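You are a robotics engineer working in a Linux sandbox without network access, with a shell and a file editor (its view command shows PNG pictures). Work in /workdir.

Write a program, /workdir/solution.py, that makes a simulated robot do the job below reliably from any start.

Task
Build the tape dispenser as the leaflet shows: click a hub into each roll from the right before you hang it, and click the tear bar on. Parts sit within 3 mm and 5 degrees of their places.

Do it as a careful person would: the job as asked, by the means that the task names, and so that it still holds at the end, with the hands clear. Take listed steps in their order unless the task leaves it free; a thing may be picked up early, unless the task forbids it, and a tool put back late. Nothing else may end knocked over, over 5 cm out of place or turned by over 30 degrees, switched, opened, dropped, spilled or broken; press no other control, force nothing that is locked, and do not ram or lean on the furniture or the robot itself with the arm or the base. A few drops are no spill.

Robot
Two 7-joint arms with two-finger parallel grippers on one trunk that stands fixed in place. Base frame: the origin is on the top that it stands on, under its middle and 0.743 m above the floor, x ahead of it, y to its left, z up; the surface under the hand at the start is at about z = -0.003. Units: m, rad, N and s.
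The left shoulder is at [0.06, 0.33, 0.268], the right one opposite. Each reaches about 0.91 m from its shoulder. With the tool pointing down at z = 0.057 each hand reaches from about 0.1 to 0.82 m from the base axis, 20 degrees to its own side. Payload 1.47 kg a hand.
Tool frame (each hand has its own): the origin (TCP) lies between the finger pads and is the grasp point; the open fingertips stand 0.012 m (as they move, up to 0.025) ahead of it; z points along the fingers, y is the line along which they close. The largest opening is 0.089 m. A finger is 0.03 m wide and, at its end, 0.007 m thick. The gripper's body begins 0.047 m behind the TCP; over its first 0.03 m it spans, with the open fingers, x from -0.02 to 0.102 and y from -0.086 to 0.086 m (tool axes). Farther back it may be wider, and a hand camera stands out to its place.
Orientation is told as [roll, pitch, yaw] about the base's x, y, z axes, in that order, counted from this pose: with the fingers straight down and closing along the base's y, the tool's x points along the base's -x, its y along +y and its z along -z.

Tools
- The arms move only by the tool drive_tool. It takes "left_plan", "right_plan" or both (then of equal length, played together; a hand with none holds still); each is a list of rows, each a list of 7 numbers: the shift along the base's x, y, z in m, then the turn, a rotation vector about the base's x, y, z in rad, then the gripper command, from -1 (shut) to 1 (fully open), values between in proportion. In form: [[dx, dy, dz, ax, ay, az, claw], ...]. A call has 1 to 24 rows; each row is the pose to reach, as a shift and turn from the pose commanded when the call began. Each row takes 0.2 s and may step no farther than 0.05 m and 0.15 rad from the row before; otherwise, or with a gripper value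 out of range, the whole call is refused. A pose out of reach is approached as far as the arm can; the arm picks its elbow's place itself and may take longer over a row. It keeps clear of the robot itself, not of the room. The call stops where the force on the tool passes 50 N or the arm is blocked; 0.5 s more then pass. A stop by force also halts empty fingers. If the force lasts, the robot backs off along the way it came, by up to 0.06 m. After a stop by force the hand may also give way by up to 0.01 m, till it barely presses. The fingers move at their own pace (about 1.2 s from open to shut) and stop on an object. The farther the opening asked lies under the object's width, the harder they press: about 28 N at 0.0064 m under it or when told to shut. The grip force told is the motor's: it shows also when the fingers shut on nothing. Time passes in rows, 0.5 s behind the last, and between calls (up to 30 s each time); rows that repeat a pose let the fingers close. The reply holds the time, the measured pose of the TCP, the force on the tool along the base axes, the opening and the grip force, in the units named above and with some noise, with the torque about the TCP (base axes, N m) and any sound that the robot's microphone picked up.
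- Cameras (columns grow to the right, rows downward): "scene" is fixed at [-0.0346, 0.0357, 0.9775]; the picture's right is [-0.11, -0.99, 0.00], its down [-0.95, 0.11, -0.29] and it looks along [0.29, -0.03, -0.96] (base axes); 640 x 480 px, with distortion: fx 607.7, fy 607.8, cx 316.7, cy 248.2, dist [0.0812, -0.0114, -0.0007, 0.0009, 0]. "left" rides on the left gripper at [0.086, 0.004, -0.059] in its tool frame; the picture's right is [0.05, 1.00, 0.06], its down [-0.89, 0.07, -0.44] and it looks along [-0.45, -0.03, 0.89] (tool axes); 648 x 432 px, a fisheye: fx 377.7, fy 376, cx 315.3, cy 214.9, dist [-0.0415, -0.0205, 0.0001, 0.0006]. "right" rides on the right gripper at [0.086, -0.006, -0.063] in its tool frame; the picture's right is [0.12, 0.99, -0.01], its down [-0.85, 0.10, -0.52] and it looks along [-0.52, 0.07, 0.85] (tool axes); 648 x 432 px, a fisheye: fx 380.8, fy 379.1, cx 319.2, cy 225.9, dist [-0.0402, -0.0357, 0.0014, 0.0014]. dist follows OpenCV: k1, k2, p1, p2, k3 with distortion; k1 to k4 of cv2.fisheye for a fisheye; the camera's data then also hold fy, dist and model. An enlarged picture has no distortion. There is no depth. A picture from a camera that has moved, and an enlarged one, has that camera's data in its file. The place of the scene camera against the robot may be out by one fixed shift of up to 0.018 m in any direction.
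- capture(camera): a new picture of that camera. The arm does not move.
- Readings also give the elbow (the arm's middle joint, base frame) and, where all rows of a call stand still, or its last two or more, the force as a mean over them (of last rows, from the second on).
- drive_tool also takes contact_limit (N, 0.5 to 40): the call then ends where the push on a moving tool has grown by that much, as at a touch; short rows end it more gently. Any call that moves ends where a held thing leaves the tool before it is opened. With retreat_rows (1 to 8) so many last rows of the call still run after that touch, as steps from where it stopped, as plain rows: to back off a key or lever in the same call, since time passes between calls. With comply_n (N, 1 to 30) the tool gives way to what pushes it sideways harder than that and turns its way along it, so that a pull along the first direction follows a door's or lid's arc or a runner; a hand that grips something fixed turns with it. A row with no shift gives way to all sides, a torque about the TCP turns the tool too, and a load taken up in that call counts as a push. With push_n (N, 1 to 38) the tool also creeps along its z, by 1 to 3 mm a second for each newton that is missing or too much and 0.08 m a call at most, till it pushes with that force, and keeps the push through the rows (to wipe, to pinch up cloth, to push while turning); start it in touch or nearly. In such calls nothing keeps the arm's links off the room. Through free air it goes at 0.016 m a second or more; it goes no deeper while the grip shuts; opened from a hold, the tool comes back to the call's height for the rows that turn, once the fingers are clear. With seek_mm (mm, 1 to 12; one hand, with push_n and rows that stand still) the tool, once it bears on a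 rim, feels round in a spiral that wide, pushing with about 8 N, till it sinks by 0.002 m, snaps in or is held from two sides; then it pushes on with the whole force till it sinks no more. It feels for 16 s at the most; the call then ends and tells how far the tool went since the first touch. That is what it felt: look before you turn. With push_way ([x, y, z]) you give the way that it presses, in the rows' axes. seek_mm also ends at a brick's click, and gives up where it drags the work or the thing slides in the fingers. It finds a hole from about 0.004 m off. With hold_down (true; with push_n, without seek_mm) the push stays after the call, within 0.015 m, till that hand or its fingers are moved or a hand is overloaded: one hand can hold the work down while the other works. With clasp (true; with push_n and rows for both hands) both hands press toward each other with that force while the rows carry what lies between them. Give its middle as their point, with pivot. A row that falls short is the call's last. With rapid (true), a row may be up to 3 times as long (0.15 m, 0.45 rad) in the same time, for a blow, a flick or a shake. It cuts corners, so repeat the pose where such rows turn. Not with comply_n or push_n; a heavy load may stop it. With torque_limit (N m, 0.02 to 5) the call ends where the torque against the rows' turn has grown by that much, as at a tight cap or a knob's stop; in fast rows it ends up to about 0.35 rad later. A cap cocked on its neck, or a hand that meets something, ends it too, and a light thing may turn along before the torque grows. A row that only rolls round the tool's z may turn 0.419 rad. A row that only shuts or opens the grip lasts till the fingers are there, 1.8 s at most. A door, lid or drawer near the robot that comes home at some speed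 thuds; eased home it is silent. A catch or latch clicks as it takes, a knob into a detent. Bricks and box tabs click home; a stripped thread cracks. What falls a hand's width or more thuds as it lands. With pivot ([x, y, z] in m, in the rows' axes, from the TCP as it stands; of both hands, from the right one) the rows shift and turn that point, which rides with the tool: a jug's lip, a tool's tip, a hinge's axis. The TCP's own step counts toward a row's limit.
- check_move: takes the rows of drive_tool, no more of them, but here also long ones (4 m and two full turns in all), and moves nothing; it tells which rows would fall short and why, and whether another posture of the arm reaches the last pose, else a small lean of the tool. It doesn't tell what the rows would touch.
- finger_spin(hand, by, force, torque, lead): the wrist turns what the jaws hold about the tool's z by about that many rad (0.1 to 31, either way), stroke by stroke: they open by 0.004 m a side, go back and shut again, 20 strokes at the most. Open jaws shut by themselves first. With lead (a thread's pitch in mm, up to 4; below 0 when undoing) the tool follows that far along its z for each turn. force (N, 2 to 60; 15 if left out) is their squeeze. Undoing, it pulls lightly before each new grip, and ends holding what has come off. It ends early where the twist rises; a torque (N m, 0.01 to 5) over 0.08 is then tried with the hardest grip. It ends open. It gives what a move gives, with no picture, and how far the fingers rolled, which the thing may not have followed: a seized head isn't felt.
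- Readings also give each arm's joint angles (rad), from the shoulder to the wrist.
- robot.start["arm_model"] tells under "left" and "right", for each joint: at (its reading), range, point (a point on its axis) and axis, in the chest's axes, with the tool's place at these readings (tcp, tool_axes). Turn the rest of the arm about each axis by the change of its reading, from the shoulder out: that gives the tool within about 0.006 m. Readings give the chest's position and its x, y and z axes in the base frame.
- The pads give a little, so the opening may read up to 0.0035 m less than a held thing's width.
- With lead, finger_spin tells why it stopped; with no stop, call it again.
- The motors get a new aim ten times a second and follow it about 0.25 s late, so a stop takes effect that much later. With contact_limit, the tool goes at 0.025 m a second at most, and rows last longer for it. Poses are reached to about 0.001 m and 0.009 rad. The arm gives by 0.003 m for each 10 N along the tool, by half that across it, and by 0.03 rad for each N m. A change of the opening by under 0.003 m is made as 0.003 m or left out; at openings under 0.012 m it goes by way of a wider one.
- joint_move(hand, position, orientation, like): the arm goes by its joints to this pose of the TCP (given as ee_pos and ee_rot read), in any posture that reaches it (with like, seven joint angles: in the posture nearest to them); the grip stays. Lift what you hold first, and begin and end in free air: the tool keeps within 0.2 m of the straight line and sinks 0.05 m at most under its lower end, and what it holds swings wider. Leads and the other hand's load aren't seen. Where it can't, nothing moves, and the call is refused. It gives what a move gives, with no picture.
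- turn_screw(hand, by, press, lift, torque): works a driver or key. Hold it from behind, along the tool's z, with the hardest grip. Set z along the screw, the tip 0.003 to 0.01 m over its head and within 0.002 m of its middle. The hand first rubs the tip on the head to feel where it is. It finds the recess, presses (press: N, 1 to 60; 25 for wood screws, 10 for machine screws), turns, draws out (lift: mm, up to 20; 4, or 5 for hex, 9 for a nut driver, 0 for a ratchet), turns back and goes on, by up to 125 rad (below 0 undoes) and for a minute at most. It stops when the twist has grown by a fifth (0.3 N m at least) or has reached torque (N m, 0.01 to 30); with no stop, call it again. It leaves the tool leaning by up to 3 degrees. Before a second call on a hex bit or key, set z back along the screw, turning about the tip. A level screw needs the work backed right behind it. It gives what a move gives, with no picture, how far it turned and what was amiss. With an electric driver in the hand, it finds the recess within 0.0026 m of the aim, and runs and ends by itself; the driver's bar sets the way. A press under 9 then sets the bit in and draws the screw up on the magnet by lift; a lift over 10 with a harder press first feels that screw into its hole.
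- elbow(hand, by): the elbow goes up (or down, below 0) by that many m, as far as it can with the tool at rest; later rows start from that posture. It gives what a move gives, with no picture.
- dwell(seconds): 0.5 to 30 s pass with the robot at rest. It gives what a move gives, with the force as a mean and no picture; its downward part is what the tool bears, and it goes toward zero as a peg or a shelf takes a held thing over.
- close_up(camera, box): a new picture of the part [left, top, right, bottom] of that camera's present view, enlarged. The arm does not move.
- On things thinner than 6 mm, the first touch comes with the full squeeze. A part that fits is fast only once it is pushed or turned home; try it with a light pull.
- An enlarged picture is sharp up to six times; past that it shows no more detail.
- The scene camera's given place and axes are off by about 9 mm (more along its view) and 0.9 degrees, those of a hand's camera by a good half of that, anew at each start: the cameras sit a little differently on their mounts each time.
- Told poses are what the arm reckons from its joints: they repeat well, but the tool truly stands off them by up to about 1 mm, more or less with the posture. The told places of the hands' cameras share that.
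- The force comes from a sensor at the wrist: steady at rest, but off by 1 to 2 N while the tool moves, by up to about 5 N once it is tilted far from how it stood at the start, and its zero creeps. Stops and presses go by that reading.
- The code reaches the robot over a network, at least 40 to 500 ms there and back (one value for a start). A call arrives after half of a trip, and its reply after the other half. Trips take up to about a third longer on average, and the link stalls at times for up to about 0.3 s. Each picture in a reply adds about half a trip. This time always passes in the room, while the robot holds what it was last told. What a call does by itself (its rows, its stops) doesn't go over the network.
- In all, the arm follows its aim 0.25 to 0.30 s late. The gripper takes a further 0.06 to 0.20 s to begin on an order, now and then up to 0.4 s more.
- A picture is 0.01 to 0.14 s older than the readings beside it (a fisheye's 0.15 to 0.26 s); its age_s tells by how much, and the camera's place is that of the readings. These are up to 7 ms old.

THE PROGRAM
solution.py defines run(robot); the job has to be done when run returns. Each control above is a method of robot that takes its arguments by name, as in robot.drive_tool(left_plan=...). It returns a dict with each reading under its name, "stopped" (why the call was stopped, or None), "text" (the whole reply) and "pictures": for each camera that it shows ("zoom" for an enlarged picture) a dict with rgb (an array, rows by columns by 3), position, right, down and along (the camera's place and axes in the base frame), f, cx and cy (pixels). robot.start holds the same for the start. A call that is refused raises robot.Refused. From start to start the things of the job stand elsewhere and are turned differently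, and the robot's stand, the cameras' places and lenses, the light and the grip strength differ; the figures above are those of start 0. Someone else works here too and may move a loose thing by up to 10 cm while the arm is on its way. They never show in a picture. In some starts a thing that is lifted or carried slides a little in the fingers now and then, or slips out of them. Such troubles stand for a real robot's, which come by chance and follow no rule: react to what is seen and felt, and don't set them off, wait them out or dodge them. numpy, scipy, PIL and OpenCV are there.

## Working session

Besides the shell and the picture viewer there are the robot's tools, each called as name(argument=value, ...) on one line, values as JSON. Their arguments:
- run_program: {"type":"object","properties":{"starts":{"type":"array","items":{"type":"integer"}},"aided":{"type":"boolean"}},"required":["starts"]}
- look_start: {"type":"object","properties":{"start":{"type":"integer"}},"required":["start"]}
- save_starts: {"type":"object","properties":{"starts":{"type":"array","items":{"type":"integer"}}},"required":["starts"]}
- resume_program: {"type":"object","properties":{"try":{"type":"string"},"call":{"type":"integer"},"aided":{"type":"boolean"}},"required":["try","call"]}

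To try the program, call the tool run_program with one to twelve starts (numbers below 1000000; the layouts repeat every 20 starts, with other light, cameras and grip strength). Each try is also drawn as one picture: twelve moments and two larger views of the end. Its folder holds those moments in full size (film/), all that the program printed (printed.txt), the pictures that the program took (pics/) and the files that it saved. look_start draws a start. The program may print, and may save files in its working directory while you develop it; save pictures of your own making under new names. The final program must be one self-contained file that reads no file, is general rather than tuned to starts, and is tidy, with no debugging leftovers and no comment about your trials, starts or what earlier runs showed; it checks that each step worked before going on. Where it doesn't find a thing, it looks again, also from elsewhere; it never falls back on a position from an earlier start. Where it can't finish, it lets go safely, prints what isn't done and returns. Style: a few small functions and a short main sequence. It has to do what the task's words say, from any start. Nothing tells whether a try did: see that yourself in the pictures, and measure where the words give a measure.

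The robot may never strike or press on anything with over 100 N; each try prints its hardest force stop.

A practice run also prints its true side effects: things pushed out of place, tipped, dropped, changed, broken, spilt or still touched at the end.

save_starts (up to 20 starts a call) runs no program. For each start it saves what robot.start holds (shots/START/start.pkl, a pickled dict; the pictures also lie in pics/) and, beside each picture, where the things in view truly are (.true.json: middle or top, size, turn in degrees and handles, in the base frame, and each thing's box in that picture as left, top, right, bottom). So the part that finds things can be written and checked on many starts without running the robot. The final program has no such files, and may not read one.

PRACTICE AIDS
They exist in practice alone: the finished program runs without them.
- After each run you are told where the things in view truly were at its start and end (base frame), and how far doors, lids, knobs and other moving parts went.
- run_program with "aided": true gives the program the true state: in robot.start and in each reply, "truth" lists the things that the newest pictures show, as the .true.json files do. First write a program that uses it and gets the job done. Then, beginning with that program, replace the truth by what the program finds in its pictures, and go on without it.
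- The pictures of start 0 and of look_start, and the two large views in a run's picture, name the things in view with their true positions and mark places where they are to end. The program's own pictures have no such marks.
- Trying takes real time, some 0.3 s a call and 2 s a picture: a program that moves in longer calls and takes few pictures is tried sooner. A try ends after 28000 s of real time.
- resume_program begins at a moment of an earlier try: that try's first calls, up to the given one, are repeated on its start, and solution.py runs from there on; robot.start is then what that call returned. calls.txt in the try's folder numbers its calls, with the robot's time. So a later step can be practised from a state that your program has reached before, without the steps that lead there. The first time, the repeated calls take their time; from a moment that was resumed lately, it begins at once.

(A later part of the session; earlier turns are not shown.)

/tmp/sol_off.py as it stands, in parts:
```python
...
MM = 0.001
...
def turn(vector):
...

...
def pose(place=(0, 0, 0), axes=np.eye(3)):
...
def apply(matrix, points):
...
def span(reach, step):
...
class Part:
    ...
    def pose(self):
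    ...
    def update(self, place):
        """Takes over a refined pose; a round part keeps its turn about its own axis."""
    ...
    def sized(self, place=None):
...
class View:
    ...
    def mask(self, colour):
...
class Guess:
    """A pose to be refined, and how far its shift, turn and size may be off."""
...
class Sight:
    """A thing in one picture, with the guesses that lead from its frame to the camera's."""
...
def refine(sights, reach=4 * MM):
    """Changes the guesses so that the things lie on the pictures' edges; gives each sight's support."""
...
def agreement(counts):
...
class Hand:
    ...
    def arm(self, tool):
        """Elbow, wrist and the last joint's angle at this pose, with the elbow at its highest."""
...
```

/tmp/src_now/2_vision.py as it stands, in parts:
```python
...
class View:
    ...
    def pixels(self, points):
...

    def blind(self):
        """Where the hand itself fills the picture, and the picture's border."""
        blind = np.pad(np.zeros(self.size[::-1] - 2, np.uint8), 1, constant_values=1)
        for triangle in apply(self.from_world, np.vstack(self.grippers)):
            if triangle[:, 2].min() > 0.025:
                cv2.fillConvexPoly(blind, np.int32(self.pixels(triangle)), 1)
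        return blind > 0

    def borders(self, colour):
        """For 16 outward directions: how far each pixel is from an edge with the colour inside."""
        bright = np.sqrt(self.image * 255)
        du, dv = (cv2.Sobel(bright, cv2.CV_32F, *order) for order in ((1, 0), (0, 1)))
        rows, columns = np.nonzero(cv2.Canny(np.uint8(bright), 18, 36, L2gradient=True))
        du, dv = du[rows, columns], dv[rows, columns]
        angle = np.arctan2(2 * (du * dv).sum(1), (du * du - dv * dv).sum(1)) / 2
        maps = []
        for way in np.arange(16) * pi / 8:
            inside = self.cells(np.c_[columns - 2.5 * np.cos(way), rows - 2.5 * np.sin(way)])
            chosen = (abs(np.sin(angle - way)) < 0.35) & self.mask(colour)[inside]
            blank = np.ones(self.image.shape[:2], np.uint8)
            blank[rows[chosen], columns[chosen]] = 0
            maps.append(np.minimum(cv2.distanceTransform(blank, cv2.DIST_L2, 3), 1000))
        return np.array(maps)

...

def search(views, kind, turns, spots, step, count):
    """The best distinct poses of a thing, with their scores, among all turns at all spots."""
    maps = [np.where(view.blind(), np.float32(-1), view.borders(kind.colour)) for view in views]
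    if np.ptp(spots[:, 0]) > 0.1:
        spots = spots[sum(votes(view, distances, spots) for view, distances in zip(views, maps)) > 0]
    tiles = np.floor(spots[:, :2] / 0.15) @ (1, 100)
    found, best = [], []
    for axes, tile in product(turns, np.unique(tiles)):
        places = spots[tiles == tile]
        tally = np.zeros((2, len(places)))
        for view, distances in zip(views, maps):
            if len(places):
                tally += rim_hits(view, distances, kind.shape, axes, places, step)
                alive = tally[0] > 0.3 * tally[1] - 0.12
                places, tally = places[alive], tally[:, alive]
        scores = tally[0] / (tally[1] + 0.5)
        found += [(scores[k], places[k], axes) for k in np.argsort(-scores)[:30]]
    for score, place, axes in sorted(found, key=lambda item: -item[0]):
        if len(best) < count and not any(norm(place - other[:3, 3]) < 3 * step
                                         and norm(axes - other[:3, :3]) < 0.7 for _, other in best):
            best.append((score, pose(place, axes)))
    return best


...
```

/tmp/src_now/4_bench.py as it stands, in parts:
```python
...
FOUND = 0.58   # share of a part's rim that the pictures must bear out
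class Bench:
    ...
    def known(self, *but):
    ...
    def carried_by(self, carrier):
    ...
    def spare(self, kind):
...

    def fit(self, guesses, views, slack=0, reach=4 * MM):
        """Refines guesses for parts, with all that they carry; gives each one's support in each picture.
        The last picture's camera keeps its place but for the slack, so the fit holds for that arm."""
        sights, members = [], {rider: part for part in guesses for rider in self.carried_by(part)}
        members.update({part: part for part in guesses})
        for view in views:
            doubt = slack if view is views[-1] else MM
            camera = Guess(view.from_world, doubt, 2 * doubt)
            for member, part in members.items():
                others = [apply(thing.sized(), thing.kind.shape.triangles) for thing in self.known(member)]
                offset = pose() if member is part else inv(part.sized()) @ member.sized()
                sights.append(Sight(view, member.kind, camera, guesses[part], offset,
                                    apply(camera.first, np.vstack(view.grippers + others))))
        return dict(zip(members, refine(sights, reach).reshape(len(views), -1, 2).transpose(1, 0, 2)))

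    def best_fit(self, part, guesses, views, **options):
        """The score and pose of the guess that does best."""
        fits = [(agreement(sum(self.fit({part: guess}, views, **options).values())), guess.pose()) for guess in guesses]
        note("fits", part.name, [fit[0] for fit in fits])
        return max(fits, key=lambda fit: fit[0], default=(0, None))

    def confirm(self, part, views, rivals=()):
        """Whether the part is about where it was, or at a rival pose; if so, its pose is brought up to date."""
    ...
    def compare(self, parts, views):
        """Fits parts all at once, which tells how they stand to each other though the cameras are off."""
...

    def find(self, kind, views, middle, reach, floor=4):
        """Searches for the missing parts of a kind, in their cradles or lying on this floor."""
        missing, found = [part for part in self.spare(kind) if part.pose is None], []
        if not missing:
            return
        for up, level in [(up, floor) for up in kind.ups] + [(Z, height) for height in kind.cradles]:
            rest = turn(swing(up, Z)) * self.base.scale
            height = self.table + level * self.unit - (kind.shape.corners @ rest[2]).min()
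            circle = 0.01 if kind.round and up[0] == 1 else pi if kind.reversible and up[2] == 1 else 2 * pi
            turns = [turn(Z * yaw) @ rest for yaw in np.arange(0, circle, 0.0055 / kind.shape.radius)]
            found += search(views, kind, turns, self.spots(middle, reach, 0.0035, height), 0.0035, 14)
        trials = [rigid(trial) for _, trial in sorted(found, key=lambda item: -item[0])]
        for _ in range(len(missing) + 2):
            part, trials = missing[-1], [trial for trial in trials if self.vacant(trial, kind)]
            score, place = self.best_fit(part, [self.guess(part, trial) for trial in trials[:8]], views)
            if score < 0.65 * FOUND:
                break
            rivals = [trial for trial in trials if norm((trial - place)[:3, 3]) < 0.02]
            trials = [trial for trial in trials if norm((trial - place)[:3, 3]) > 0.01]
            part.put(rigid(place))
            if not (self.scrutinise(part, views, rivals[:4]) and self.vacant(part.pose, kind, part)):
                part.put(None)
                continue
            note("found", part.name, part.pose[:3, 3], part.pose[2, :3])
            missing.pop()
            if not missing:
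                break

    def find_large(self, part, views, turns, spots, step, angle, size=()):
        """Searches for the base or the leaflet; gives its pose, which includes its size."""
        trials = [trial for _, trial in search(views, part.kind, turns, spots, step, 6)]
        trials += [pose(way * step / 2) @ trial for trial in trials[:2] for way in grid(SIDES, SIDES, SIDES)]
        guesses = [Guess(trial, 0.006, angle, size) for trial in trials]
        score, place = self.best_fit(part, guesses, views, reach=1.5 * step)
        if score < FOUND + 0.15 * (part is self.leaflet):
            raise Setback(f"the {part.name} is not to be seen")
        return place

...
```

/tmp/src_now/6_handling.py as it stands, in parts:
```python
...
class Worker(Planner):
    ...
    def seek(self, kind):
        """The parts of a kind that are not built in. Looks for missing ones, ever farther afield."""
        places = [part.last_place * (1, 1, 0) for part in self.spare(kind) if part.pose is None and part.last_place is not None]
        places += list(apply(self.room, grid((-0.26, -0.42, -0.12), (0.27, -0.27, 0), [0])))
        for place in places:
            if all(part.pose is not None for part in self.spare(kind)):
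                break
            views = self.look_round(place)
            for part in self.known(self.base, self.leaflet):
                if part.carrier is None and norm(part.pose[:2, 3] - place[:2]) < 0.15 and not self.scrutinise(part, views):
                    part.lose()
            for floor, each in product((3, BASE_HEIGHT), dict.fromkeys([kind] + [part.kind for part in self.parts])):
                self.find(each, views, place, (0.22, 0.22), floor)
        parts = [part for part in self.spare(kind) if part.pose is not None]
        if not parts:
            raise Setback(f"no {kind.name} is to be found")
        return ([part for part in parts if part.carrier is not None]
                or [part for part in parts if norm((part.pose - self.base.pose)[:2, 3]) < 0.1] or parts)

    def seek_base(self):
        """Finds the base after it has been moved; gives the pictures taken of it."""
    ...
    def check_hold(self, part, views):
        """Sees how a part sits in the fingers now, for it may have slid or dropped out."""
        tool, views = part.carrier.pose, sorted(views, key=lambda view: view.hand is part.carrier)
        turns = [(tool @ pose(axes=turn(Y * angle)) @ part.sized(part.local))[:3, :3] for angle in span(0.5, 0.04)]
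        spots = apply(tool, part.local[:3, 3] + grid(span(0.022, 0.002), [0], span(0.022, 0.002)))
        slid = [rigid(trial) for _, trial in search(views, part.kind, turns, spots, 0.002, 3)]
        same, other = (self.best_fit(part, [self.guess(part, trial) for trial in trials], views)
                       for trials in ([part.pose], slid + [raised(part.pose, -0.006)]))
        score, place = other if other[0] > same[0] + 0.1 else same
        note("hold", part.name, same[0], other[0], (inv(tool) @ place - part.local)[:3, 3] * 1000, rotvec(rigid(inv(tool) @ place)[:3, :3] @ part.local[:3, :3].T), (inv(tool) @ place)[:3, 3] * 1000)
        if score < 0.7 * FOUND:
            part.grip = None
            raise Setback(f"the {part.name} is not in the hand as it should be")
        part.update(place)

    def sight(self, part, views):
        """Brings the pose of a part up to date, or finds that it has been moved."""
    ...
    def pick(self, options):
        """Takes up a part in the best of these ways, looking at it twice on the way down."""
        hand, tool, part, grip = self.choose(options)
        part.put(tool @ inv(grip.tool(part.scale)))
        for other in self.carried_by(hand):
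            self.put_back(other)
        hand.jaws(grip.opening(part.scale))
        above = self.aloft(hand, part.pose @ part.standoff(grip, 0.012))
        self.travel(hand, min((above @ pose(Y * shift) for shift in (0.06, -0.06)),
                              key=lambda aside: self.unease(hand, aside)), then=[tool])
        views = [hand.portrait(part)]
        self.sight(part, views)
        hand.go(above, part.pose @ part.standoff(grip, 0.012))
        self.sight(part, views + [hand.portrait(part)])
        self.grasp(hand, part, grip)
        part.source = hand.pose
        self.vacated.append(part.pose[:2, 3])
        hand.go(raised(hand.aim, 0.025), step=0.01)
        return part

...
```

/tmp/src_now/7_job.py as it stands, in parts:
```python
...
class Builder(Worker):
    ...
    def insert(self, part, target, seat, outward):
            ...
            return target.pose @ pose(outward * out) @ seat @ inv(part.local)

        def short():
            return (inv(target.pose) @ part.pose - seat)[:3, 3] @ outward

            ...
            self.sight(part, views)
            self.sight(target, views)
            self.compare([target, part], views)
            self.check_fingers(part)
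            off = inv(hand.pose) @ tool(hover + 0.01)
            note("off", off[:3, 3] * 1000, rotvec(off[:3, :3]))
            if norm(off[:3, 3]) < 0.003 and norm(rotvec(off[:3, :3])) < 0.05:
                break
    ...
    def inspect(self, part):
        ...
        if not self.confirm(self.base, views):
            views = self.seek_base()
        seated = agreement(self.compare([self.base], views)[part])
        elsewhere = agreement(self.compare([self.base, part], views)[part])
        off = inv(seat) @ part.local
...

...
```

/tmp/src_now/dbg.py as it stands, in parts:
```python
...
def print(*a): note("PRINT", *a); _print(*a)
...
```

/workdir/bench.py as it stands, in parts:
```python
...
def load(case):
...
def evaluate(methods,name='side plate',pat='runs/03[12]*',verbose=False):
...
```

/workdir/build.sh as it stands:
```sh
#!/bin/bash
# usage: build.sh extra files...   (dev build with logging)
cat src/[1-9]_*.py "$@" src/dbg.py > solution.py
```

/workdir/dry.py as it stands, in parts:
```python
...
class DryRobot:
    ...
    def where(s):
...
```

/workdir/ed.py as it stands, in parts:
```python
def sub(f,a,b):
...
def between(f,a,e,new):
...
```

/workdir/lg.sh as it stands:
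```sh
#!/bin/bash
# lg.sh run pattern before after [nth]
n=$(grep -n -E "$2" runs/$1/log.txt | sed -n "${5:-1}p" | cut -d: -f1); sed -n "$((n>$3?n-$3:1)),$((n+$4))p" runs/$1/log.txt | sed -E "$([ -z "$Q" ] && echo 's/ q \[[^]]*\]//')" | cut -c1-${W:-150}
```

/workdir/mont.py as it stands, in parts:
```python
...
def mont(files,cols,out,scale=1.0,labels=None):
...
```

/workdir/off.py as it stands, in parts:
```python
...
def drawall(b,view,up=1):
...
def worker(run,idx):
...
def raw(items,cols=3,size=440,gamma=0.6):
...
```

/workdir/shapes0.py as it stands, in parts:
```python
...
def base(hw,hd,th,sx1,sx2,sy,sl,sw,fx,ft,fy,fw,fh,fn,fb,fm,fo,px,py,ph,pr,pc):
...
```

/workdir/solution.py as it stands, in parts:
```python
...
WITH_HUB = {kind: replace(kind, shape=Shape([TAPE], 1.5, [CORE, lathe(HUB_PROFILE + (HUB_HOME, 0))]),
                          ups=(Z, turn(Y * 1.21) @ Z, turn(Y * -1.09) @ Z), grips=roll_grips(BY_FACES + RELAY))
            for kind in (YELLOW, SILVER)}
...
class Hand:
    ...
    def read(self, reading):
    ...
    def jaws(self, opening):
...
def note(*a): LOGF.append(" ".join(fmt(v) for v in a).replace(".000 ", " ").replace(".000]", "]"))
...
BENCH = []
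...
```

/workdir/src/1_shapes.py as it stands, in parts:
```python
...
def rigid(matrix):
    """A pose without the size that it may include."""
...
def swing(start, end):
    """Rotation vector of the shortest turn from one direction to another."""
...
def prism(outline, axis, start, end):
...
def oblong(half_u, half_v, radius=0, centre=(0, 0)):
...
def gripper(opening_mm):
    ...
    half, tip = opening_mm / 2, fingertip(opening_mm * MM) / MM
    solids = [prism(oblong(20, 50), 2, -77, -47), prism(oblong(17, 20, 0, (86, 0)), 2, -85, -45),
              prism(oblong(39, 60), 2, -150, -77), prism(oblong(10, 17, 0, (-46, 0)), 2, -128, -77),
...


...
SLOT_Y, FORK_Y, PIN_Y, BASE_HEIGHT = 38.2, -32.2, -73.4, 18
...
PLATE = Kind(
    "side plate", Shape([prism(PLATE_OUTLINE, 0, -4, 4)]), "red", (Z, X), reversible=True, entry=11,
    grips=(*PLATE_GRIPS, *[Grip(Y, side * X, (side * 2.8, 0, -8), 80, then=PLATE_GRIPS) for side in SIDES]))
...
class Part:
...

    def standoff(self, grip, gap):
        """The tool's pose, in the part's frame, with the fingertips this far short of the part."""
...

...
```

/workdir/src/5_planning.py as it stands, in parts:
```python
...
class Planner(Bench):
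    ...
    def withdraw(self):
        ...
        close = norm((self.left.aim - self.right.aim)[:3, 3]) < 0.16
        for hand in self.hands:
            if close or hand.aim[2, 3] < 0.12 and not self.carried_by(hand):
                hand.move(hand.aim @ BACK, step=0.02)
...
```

```bash
cd /workdir && cp -r src src_v5 && cat > e1.py <<'EOF'
from ed import *
between('4_bench.py','    def fit(self, guesses','    def best_fit','''    def sights(self, view, camera, guesses):
        """The guessed parts, and all that they carry, in one picture."""
        members = {rider: part for part in guesses for rider in self.carried_by(part)}
        members.update({part: part for part in guesses})
        sights = {}
        for member, part in members.items():
            others = [apply(thing.sized(), thing.kind.shape.triangles) for thing in self.known(member)]
            offset = pose() if member is part else inv(part.sized()) @ member.sized()
            sights[member] = Sight(view, member.kind, camera, guesses[part], offset,
                                   apply(camera.first, np.vstack(view.grippers + others)))
        return sights

    def fit(self, guesses, views, slack=0, reach=4 * MM):
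        """Refines guesses for parts; gives the support for each, and for what it carries, in each picture.
        The last picture's camera keeps its place but for the slack, so the fit holds for that arm."""
        sights = []
        for view in views:
            doubt = slack if view is views[-1] else MM
            members = self.sights(view, Guess(view.from_world, doubt, 2 * doubt), guesses)
            sights += members.values()
        return dict(zip(members, refine(sights, reach).reshape(len(views), -1, 2).transpose(1, 0, 2)))

    def align(self, view):
        """Corrects the pose from which a picture was taken by where it shows the base."""
        def score(camera):
            return agreement(refine([*self.sights(view, camera, {self.base: Guess(self.base.sized(), 0, 0)}).values()]))

        cameras = [Guess(pose(axes=turn(0.006 * way)) @ view.from_world, 0.0003, 0.005) for way in (0 * X, X, Y, -X, -Y)]
        view.tool = inv(view.hand.mount @ max(cameras, key=score).pose())

''')
sub('7_job.py','''            self.sight(part, views)
            self.sight(target, views)
            self.compare([target, part], views)
''','''            self.sight(target, views)
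            if target is self.base:
                self.align(views[0])
            self.sight(part, views)
            self.compare([target, part], views)
''')
sub('7_job.py','''            views = self.seek_base()
        seated =''','''            views = self.seek_base()
        self.align(views[0])
        seated =''')
sub('5_planning.py','''        for hand in self.hands:
            if close or hand.aim[2, 3] < 0.12''','''        for hand in sorted(self.hands, key=lambda hand: len(self.carried_by(hand))):
            if close or hand.aim[2, 3] < 0.12''')
sub('6_handling.py','for angle in span(0.5, 0.04)]','for angle in span(0.8, 0.04)]')
EOF
python3 e1.py && cat > t14.py <<'EOF'
from bench import *
def new(b,part,views):
    b.confirm(b.base,views); b.align(views[0]); b.check_hold(part,views); b.compare([b.base,part],views)
if __name__=='__main__':
    evaluate([current,new]); evaluate([current,new],'guide roller')
EOF
time python3 t14.py; W=170 ./lg.sh 032_start36 "PRINT" 0 50 1
```

```text
current 45 mean [-0.21 -0.04 -0.16] sd [0.46 0.43 0.73] max [1.5 0.7 3.1] x>1.3: 1
new 45 mean [-0.21 -0.02 -0.22] sd [0.45 0.43 0.72] max [1.4 0.7 3.1] x>1.3: 1
current 11 mean [-0.25 -0.25  0.68] sd [0.68 0.27 0.38] max [1.8 0.6 1.7] x>1.3: 1
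new 11 mean [-0.02 -0.22  0.56] sd [0.73 0.27 0.29] max [1.6 0.6 1.1] x>1.3: 1
PRINT Setback: the side plate does not sit in its place.
  #105 l 212.2 [304.5 35.7 145.1] [0.014 0.043 -1.7] F [-0.3, 0.2, -0.1] w 87.2 
chose 0.04 left [0.305 0.035 0.046] [0.027 0.01 -0] -1.69
  #106 l 214 [304.4 35.6 144.9] [0.014 0.043 -1.7] F [-0.1, 0.1, 0.0] w 87.2 
  #107 l 215.7 [365.4 26.2 144.5] [-0.005 0.028 -1.69] F [-0.1, 0.3, 0.0] w 87.2 
  view 36 left
confirm side plate [0.121] [145] [1.19 -0.999 -8.93 13.5 58.6 -10]
confirm side plate [0.076] [167] [-1.01 -4.09 -1.31 -124 91.7 -35.8]
confirm side plate [0.202] [221] [5.52 5.83 17.4 -223.3 66.9 81.6]
confirm side plate [0.055] [177] [2.23 8.82 3.1 -227.7 177.1 -28.5]
confirm side plate [0.25] [152] [-1.26 -9.18 -7.85 -38.6 100.9 -62.4]
PRINT Setback: the side plate is not where it was.
chose 2.01 left [0.29 0.08 0.296] [0.031 -0.028 0] -1.56
  #109 l 218.8 [289.6 80.6 296.3] [0.035 0.031 -1.56] F [-0.1, 0.1, -0.1] w 87.2 
  #110 elbow left [-0.04 0.355 0.547]
  view 37 left
chose 2.05 left [0.39 0.08 0.296] [0.035 0.154 -0] -1.64
  #112 l 222.4 [389.8 81.1 296.4] [-0.147 0.021 -1.64] F [-0.1, 0.1, -0.2] w 87.2 
  view 38 left
fits side plate [0.432 0.202 0.17 0.232 0.161 0.179 0.128 0.285]
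  view 39 left
confirm side plate [0.42 0.449 0.4] [106 183 150] [-0.701 0.192 3.36 -4.98 -0.706 28]
confirm side plate [0.485 0.406 0.326] [53 80 72] [-4.83 2.94 -3.66 55.9 56.9 -3.78]
confirm side plate [0.148 0.354 0.311] [122 136 136] [1.93 -0.615 6.29 18.2 -100.3 -52.3]
confirm side plate [0.265 0.26 0.325] [108 150 153] [0.19 -1.33 0.739 4.34 7.31 -30.9]
confirm side plate [0.105 0.216 0.07] [138 184 187] [-2.27 1.15 4.14 66.9 22.9 -9.69]
confirm side plate [0.345 0.31 0.43] [70 170 165] [6.37 -0.688 -4.58 -40.2 -147.6 8.29]
confirm side plate [0.21 0.347 0.434] [94 124 129] [-0.609 0.688 -3.57 -19.8 51.7 26.3]
fits side plate [0.202 0.17 0.232 0.161 0.179 0.128 0.285 0.073]
fits side plate [0.518 0.489 0.366 0.148 0.325 0.268 0.181 0.229]
  view 40 left
confirm side plate [0.832 0.751 0.601] [217 216 216] [-1.23 2.64 -7.72 8.21 54.4 16.7]
confirm side plate [0.198 0.378 0.298] [190 227 227] [-1.43 1.2 -0.87 -46.1 -16.1 -2.23]
confirm side plate [0.342 0.23 0.143] [220 228 228] [0.15 -0.66 2.42 -9.34 -28.3 11.4]
confirm side plate [0.23 0.251 0.178] [174 210 205] [0.21 -0.442 0.163 -1.66 5.95 -18.7]
confirm side plate [0.332 0.622 0.233] [182 220 198] [-3.28 1.2 -2.8 17.5 19.7 -1.66]
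confirm side plate [0.388 0.43 0.319] [169 178 135] [0.186 0.934 -7.39 -96.5 73.2 11.4]
confirm side plate [0.578 0.453 0.439] [221 223 226] [2.18 0.587 -4.07 -20.6 93.1 24.2]
confirm side plate [0.148 0.172 0.179] [185 225 225] [1.23 0.32 -3.54 3.13 -2.87 4.87]
fits side plate [0.489 0.366 0.148 0.268 0.181 0.229 0.182 0.141]
  view 41 left
confirm side plate [0.341 0.564 0.527] [135 150 150] [3.95 0.773 -6.47 -3.69 -146.6 -0.881]
confirm side plate [0.42 0.328 0.368] [227 207 225] [0.289 -0.314 10.8 36.5 -32.4 -27.1]
confirm side plate [0.19 0.106 0.09] [153 188 168] [1.35 -0.519 -3.46 -6.77 -56.8 20.9]
confirm side plate [0.044 0.487 0.618] [142 203 203] [3.04 -0.531 0.502 -5.46 -170.1 -33.8]
confirm side plate [0.085 0.073 0.053] [140 151 151] [-1.24 -1.16 -1.2 -55.7 73.8 52.2]
confirm side plate [0.358 0.254 0.269] [227 201 216] [0.885 0.136 5 37.1 -13.9 -14.4]
confirm side plate [0.488 0.208 0.297] [222 160 193] [3.83 2.39 -0.502 23.9 -47.3 -15.2]
found side plate [0.421 0.192 0.056] [0.06 -0.206 0.977]
chose 0.007 left [0.425 0.257 0.043] [0.001 -0.002 0] -1.86
  #117 l 232.8 [389.8 81.2 296.4] [-0.147 0.021 -1.64] F [0.0, 0.1, -0.2] w 87.2 
real	2m44.217s
user	5m15.055s
sys	0m4.453s
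```

```bash
cd /workdir && rm -f v/a.png && python3 -c "
from off import *
raw([('032_start36',i) for i in (37,38,39,40)],2,640)"
```

```text
(no output)
```

View /workdir/v/a.png

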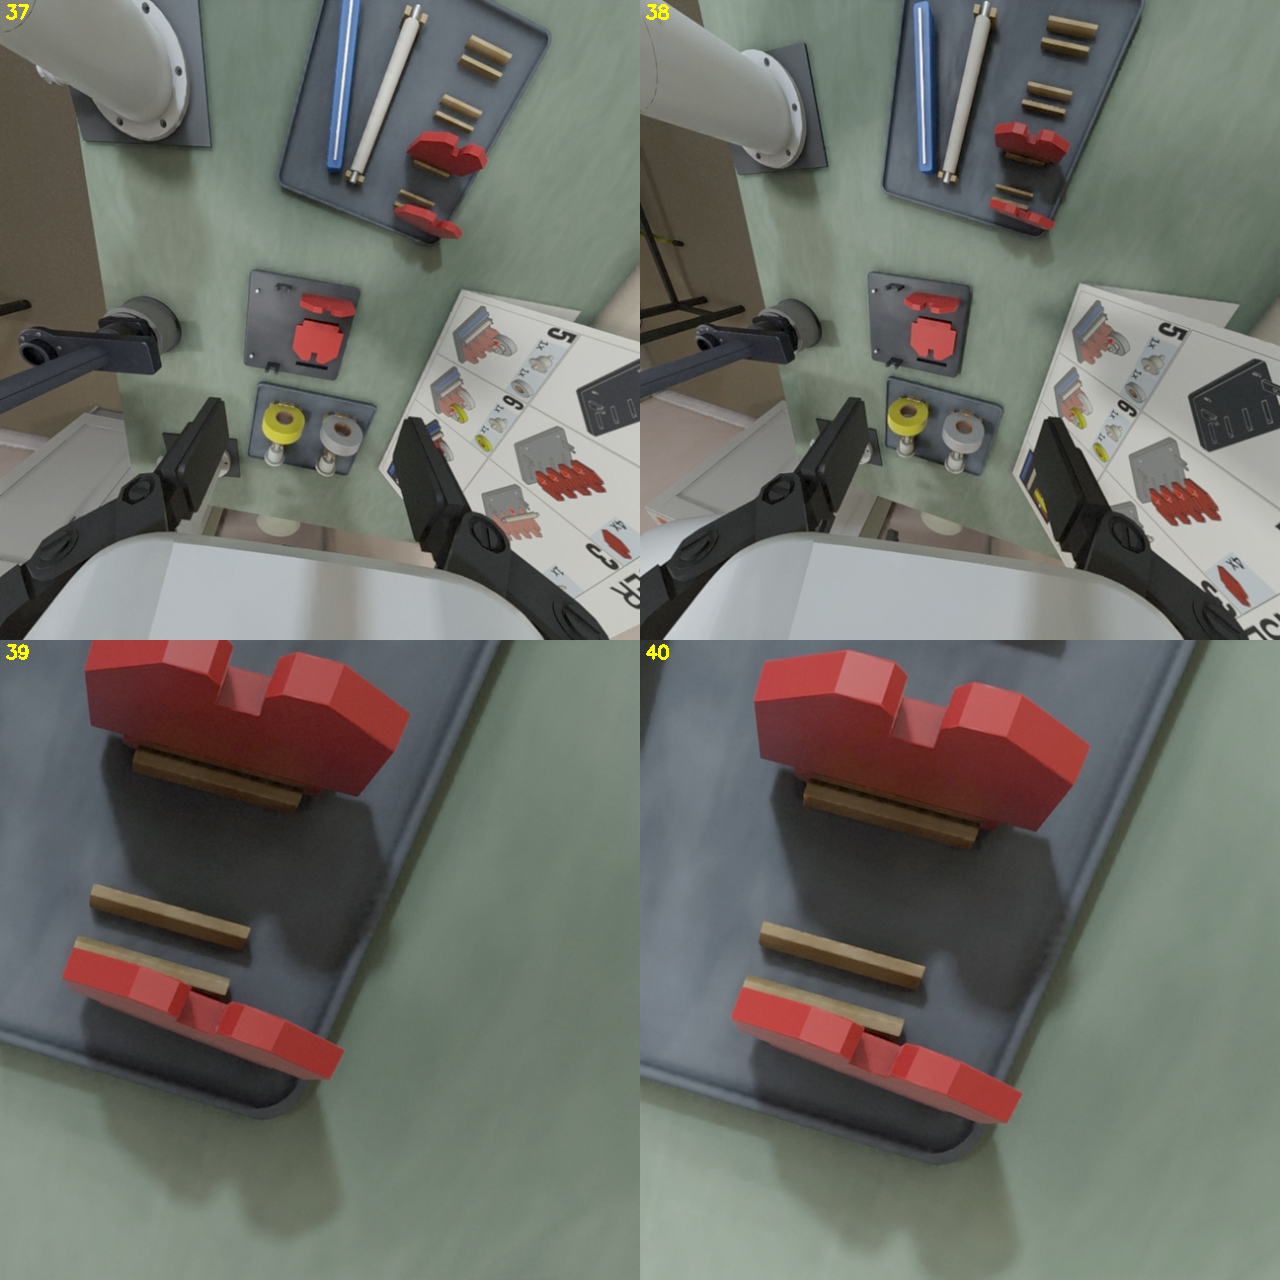

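```bash
cd /workdir && cat > e2.py <<'EOF'
from ed import *
between('2_vision.py','    def blind(self):','    def borders','''    def blind(self, screens=()):
        """Where the hands or these other things fill the picture, and the picture's border."""
        blind = np.pad(np.zeros(self.size[::-1] - 2, np.uint8), 1, constant_values=1)
        for triangle in apply(self.from_world, np.vstack([*self.grippers, *screens])):
            if triangle[:, 2].min() > 0.025:
                cv2.fillConvexPoly(blind, np.int32(self.pixels(triangle)), 1)
        return blind > 0

''')
sub('2_vision.py','def search(views, kind, turns, spots, step, count):','def search(views, kind, turns, spots, step, count, screens=()):')
sub('2_vision.py','np.where(view.blind(), np.float32(-1)','np.where(view.blind(screens), np.float32(-1)')
between('4_bench.py','    def find(self, kind','        trials = [rigid(trial) for _, trial in sorted','''    def find(self, kind, views, middle, reach):
        """Searches for the missing parts of a kind: in their cradles, or lying on the table, a tray or the base."""
        missing, found = [part for part in self.spare(kind) if part.pose is None], []
        if not missing:
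            return
        spots = self.spots(middle, reach, 0.0035, self.table)
        on_base = abs(apply(inv(self.base.sized()), spots)).max(1, keepdims=True) < 0.09
        known = [part.skin() + 0.002 * way for part in self.known(self.base, self.leaflet) for way in (X, Y, -X, -Y)]
        for up, level in [(up, np.where(on_base, BASE_HEIGHT, 4)) for up in kind.ups] + [(Z, each) for each in kind.cradles]:
            rest = turn(swing(up, Z)) * self.base.scale
            height = level * self.unit - (kind.shape.corners @ rest[2]).min()
            circle = 0.01 if kind.round and up[0] == 1 else pi if kind.reversible and up[2] == 1 else 2 * pi
            turns = [turn(Z * yaw) @ rest for yaw in np.arange(0, circle, 0.0055 / kind.shape.radius)]
            found += search(views, kind, turns, spots + height * Z, 0.0035, 14, known)
''')
sub('4_bench.py','''            others = [apply(thing.sized(), thing.kind.shape.triangles) for thing in self.known(member)]
''','''            others = [thing.skin() for thing in self.known(member)]
''')
sub('1_shapes.py','''    def standoff(self''','''    def skin(self):
        return apply(self.sized(), self.kind.shape.triangles)

    def standoff(self''')
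sub('6_handling.py','''            for floor, each in product((3, BASE_HEIGHT), dict.fromkeys([kind] + [part.kind for part in self.parts])):
                self.find(each, views, place, (0.22, 0.22), floor)
''','''            for each in dict.fromkeys([kind] + [part.kind for part in self.parts]):
                self.find(each, views, place, (0.22, 0.22))
''')
sub('4_bench.py','if score < FOUND + 0.15 * (part is self.leaflet):','if score < FOUND * (1.25 if part is self.leaflet else 0.9):')
EOF
python3 e2.py && cat > t15.py <<'EOF'
from off import *
b,views=worker('032_start36',[37,38])
print([(p.name,p.pose is not None,p.held) for p in b.parts][:4])
b.scrutinise=lambda part,views,rivals=(): b.confirm(part,views,rivals)
t=time.time(); b.find(PLATE,views,np.array([0.305,0.035,0]),(0.22,0.22)); print(time.time()-t)
EOF
python3 t15.py | cut -c1-120; grep -c -E "not in the hand" runs/0[2-3]*/log.txt | grep -v ":0"
```

```text
[('side plate', True, None), ('side plate', True, 'base'), ('side plate', False, None), ('side plate', True, None)]
fits side plate [0.194 0.081 0.069 0.115 0.106 0.139 0.153 0.209]
1.3036830425262451
runs/021_start7/log.txt:1
```

```bash
cd /workdir && cat > t15.py <<'EOF'
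from off import *
b,views=worker('032_start36',[37,38])
print(b.table,b.base.pose[:3,3],b.base.scale)
b.scrutinise=lambda part,views,rivals=(): b.confirm(part,views,rivals)
_s=S.search
def spy(*a,**k):
    r=_s(*a,**k); print([(round(float(s),2),p[:3,3]) for s,p in r[:4]]); return r
S.search=spy
b.find(PLATE,views,np.array([0.305,0.035,0]),(0.22,0.22))
known=[part.skin() + 0.002 * way for part in b.known(b.base, b.leaflet) for way in (X, Y, -X, -Y)]
ims=[]
for v in views:
    im=drawall(b,v); im[v.blind(known)]//=2; im[v.mask('red')&~v.blind(known)]=(0,0,255); ims.append(im)
mont(ims,2,'/workdir/v/a.png',1)
EOF
rm -f v/a.png; python3 t15.py | cut -c1-250
```

```text
-0.003847947638911886 [0.266 0.018 0.014] 0.9592090205997735
[(0.11, array([0.35 , 0.046, 0.049])), (0.09, array([0.357, 0.035, 0.036])), (0.06, array([0.368, 0.035, 0.036])), (0.06, array([ 0.357, -0.126,  0.036]))]
[(0.03, array([0.347, 0.039, 0.017])), (0.0, array([ 0.242, -0.137,  0.004])), (0.0, array([ 0.253, -0.137,  0.004])), (0.0, array([ 0.228, -0.143,  0.004]))]
fits side plate [0.194 0.081 0.069 0.115 0.106 0.139 0.153 0.209]
```

View /workdir/v/a.png

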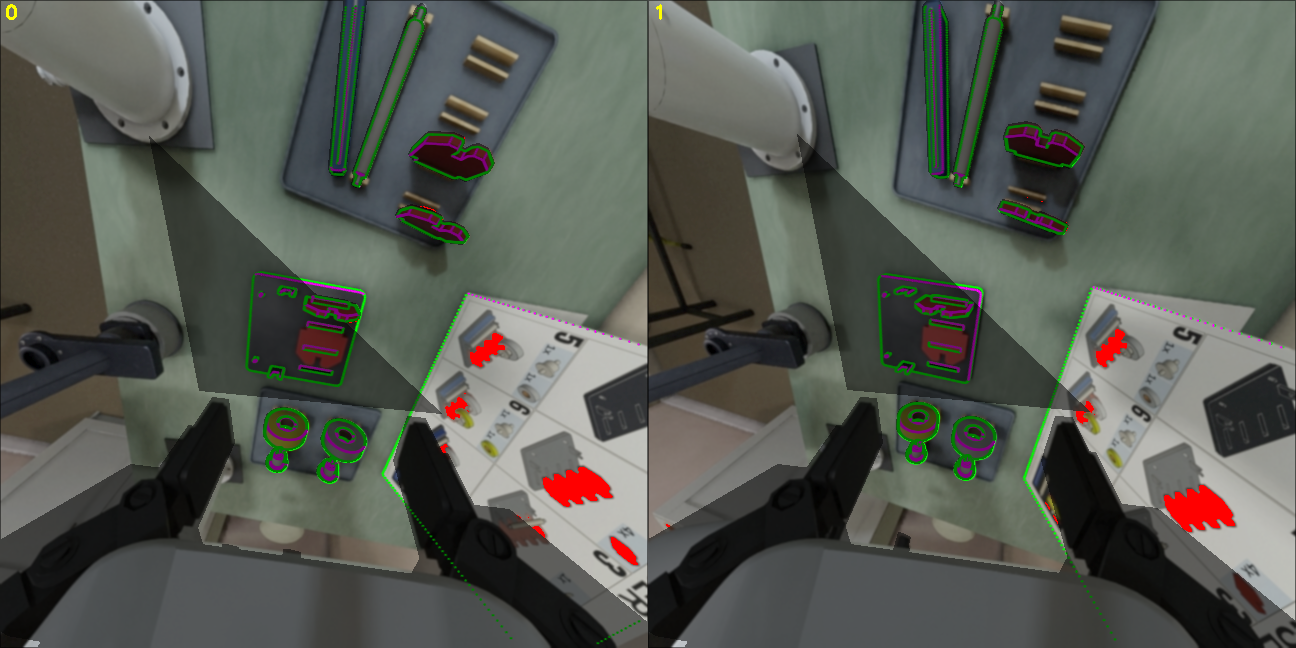

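```bash
cd /workdir && python3 - <<'EOF'
from ed import *
sub('2_vision.py','if triangle[:, 2].min() > 0.025:','if triangle[:, 2].min() > 0.025 and np.linalg.det(triangle) < 0:')
EOF
rm -f v/a.png; python3 t15.py | cut -c1-250; python3 - <<'EOF'
import pickle,glob,numpy as np
np.set_printoptions(precision=1,suppress=True)
M=[]
for f in sorted(glob.glob('/workdir/runs/0[2-3]*/views.pkl')):
    V=pickle.load(open(f,'rb'))
    for h in ('left','right'):
        v=[v for v in V if v['hand']==h]
        if len(v)>3: M.append(v[-1]['mount'][:3,3]*1000)
M=np.array(M); print(len(M),M.min(0),M.max(0),M.mean(0),M.std(0))
EOF
```

```text
-0.003847947638911886 [0.266 0.018 0.014] 0.9592090205997735
[(0.26, array([0.305, 0.032, 0.049])), (0.2, array([0.298, 0.007, 0.049])), (0.2, array([0.319, 0.004, 0.049])), (0.18, array([0.312, 0.067, 0.049]))]
[(0.59, array([0.301, 0.   , 0.017])), (0.38, array([0.298, 0.   , 0.017])), (0.36, array([0.301, 0.   , 0.017])), (0.35, array([0.298, 0.   , 0.017]))]
fits side plate [0.709 0.371 0.460 0.508 0.345 0.367 0.221 0.179]
confirm side plate [0.700 0.685] [232.000 230.000] [0.047 0.096 0.187 0.613 -1.108 0.397]
confirm side plate [0.700 0.689] [232.000 230.000] [-0.920 1.396 1.192 -26.799 0.492 69.805]
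confirm side plate [0.327 0.405] [234.000 229.000] [0.301 0.663 2.061 17.637 -30.410 -49.750]
confirm side plate [0.413 0.476] [231.000 217.000] [1.417 1.592 3.212 86.551 65.166 63.408]
confirm side plate [0.494 0.500] [231.000 232.000] [2.745 1.799 2.251 -38.244 4.608 10.803]
confirm side plate [0.696 0.685] [232.000 230.000] [-4.896 0.174 0.335 1.527 -1.158 0.295]
confirm side plate [0.700 0.717] [232.000 230.000] [0.167 -4.633 0.575 3.366 -1.901 0.236]
confirm side plate [0.700 0.689] [232.000 230.000] [4.975 -0.006 -0.009 -0.757 -1.012 0.546]
confirm side plate [0.954 0.944] [227.000 220.000] [-0.518 2.864 -0.869 90.329 -10.522 -2.752]
found side plate [0.300 -0.001 0.018] [0.998 -0.002 -0.064]
50 [ 75.5 -10.2 -75.9] [ 97.9   8.5 -48.2] [ 89.3   0.4 -62.1] [5.3 5.  6.2]
```

```bash
cd /workdir && python3 - <<'EOF'
from ed import *
sub('1_shapes.py','prism(oblong(17, 20, 0, (86, 0)), 2, -85, -45)','prism(oblong(19, 20, 0, (87, 0)), 2, -85, -45)')
EOF
grep -h -i -E "left the|leaves|slip|drop|thud|fell" runs/0[2-3]*/log.txt | sed -E 's/ q \[[^]]*\]//' | cut -c1-260 | head -12; grep -l -i -E "left the|leaves|slip|drop|thud|fell" runs/0[1-3]*/log.txt; ls runs | wc -l; df -h /workdir | tail -1
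```

```text
KEYS {'stopped in row 8 (left hand)': 'the held thing left the tool; the commanded pose is now the measured one'}
  #356 l 611 [335.8 -132.5 166] [0.764 0.974 2.51] F [1.3, 1.5, 1.5] w 16  stopped in row 8 (left hand): the held thing left the tool; the commanded pose is now the measured one
  #225 l 435.7 [356.7 -176.5 189] [0.004 0.051 1.77] F [-0.7, -0.3, 0.2] w 0  heard: thud stopped in row 5 (left hand): the held thing left the tool; the commanded pose is now the measured one
PRINT Setback: the left hand did not arrive: stopped in row 5 (left hand): the held thing left the tool; the commanded pose is now the measured one.
KEYS {'stopped in row 3 (left hand)': 'the held thing left the tool; the commanded pose is now the measured one'}
  #504 l 936.3 [362.3 -134.1 200.6] [-0.057 0.798 1.24] F [0.1, -0.2, -0.5] w 13.2  stopped in row 3 (left hand): the held thing left the tool; the commanded pose is now the measured one
KEYS {'stopped in row 3 (left hand)': 'the held thing left the tool; the commanded pose is now the measured one'}
  #122 l 283.1 [370.3 -24.8 62.3] [0.003 0.014 -1.67] F [0.3, 0.5, -0.3] w 64.3  stopped in row 3 (left hand): the held thing left the tool; the commanded pose is now the measured one
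PRINT Setback: the left hand did not arrive: stopped in row 3 (left hand): the held thing left the tool; the commanded pose is now the measured one.
runs/024_start21/log.txt
runs/024_start26/log.txt
runs/031_start41/log.txt
runs/032_start33/log.txt
71
/dev/vda        252G  3.6G   78G   5% /
```

```bash
cd /workdir && for r in 024_start21 024_start26 031_start41 032_start33; do echo == $r; W=130 ./lg.sh $r "#.*left the tool" 5 4; done
```

```text
== 024_start21
  #353 l 606.3 [332.4 -129.4 155.3] [0.756 0.937 2.51] F [8.4, -3.3, 37.5] w 16 
  #354 l 607.4 [331.8 -129.2 154.8] [0.756 0.939 2.51] F [9.0, -3.7, 38.7] w 16 
  #355 l 608.4 [331.7 -129.4 154.1] [0.757 0.941 2.51] F [8.6, -3.4, 40.2] w 16 
CLICK False 40.9
KEYS {'stopped in row 8 (left hand)': 'the held thing left the tool; the commanded pose is now the measured one'}
  #356 l 611 [335.8 -132.5 166] [0.764 0.974 2.51] F [1.3, 1.5, 1.5] w 16  stopped in row 8 (left hand): the held thing left the t
  #357 l 612 [336.2 -132.4 165.1] [0.766 0.972 2.51] F [0.6, 1.4, 0.0] w 16 
  #358 l 613.6 [337.4 -132.1 165] [0.756 0.977 2.5] F [3.3, 1.9, -0.7] w 10.4 
  #359 l 616.4 [358.7 -131.9 210] [0.765 0.972 2.51] F [0.4, 1.3, -1.4] w 10 
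PRINT Setback: the hub does not click in from this side.
== 024_start26
  #222 l 429.7 [357.7 -225.1 42.7] [0 0.004 1.69] F [-0.8, -0.1, 0.8] w 40.4 
  #223 l 431.2 [358.2 -225.5 67.5] [0 0.004 1.69] F [-0.6, -0.5, -0.3] w 40.4 
chose 0.413 right [0.342 -0.107 0.046] [0 0 -0] -1.45
  #224 r 433.1 [239.7 -429.9 379.2] [-0.077 -0.488 1.55] F [0.2, -1.1, -0.6] w 84 
chose 1.17 left [0.34 0.29 0.379] [-0.477 -0.078 0] 2.49
  #225 l 435.7 [356.7 -176.5 189] [0.004 0.051 1.77] F [-0.7, -0.3, 0.2] w 0  heard: thud stopped in row 5 (left hand): the held t
PRINT Setback: the left hand did not arrive: stopped in row 5 (left hand): the held thing left the tool; the commanded pose is now
  #226 l 437 [356.7 -176.6 188.8] [0.004 0.051 1.77] F [-0.9, -0.3, 0.2] w 0 
  #227 l 439.5 [356.8 -176.5 188.6] [0.004 0.051 1.77] F [-0.9, -0.1, 0.1] w 88.8 
chose 0.83 right [0.34 -0.22 0.299] [0.001 -0.029 0] 1.56
== 031_start41
  #500 l 931.9 [364.1 -141.5 187] [-0.061 0.801 1.24] F [-2.8, 6.1, 9.9] w 13.9 
  #501 l 933.2 [363.9 -139.7 188.8] [-0.059 0.799 1.24] F [-1.9, 3.4, 4.3] w 13.9 
  #502 l 934.2 [363.3 -138.5 189.7] [-0.057 0.8 1.24] F [-1.8, 1.7, 2.3] w 13.7 
  #503 l 935.3 [362.6 -138 189.6] [-0.056 0.8 1.24] F [-1.8, -0.3, -0.1] w 13.7 
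KEYS {'stopped in row 3 (left hand)': 'the held thing left the tool; the commanded pose is now the measured one'}
  #504 l 936.3 [362.3 -134.1 200.6] [-0.057 0.798 1.24] F [0.1, -0.2, -0.5] w 13.2  stopped in row 3 (left hand): the held thing l
  #505 l 938 [374.6 -84.8 249.4] [-0.056 0.797 1.24] F [0.3, -0.4, -0.7] w 16.3 
  #506 r 939.6 [377.7 -216.1 160.8] [-0.285 1.31 -1.6] F [-0.6, 3.1, -2.6] w 81.1 
  #507 l 941.9 [374.5 -85.2 249.1] [-0.056 0.797 1.24] F [0.3, -0.4, -0.8] w 88.3 
STEP silver roll
== 032_start33
compare [[0.913 0.74] [365 268] [0.2 -0.2 -0 0.3 0.2 -0.9]] [[0.825 0.582] [180 174] [0.3 -0.5 -0.1 2.2 -1 2]]
off [-0.206 -0.087 0.819] [0.007 0.003 0.002]
  #120 l 280.1 [370.6 -24 63] [0.007 0.021 -1.66] F [0.4, 0.2, -0.9] w 79.9 
  #121 l 281.5 [371.6 -24.1 62.7] [0.004 0.012 -1.67] F [0.4, 0.1, -0.9] w 79.9 
KEYS {'stopped in row 3 (left hand)': 'the held thing left the tool; the commanded pose is now the measured one'}
  #122 l 283.1 [370.3 -24.8 62.3] [0.003 0.014 -1.67] F [0.3, 0.5, -0.3] w 64.3  stopped in row 3 (left hand): the held thing left
PRINT Setback: the left hand did not arrive: stopped in row 3 (left hand): the held thing left the tool; the commanded pose is now
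  #123 l 284.6 [370.3 -24.8 62.2] [0.003 0.014 -1.67] F [0.3, 0.4, -0.3] w 0 
  #124 l 287.2 [370.4 -24.7 62.1] [0.003 0.014 -1.67] F [0.4, 0.5, -0.2] w 88.8 
  #125 l 289 [370.2 -26 132.4] [0.005 0.014 -1.67] F [0.6, 0.1, -0.3] w 88.8 
```

```bash
cd /workdir && cat > src/t_drop.py <<'EOF'


# ================= development only: lets go of some parts on purpose, to try the recovery
_drive, DROPS = Hand.drive, {}
def _faulty(self, poses, **options):
    if not DROPS:
        rng = np.random.default_rng(int(self.robot.start["pictures"]["scene"]["rgb"].sum()) + SALT)
        DROPS.update({str(k): int(rng.integers(2, 9)) for k in rng.choice(DROP_KINDS, DROP_COUNT, replace=False)}, x=0)
        note("DROPS", DROPS)
    arrived = _drive(self, poses, **options)
    for part in BENCH[0].carried_by(self):
        key = part.kind.name.split()[-1] + "+" * (part.kind in WITH_HUB.values())
        if arrived and self.claw == -1 and DROPS.get(key, 0) > 0:
            DROPS[key] -= 1
            if not DROPS[key]:
                print("DROP", key, (self.pose[:3, 3] * 1000).round())
                self.jaws(self.opening + 0.012); self.jaws(0)
                self.reply = dict(self.reply, stopped="the held thing left the tool"); self.aim = self.pose
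                return False
    return arrived
Hand.drive = _faulty
SALT, DROP_COUNT, DROP_KINDS = 0, 3, ["plate", "roller", "bar", "hub", "roll", "roll+"]
EOF
./build.sh src/t_drop.py && python3 -c "import ast;ast.parse(open('solution.py').read())"
```

```text
(no output)
```

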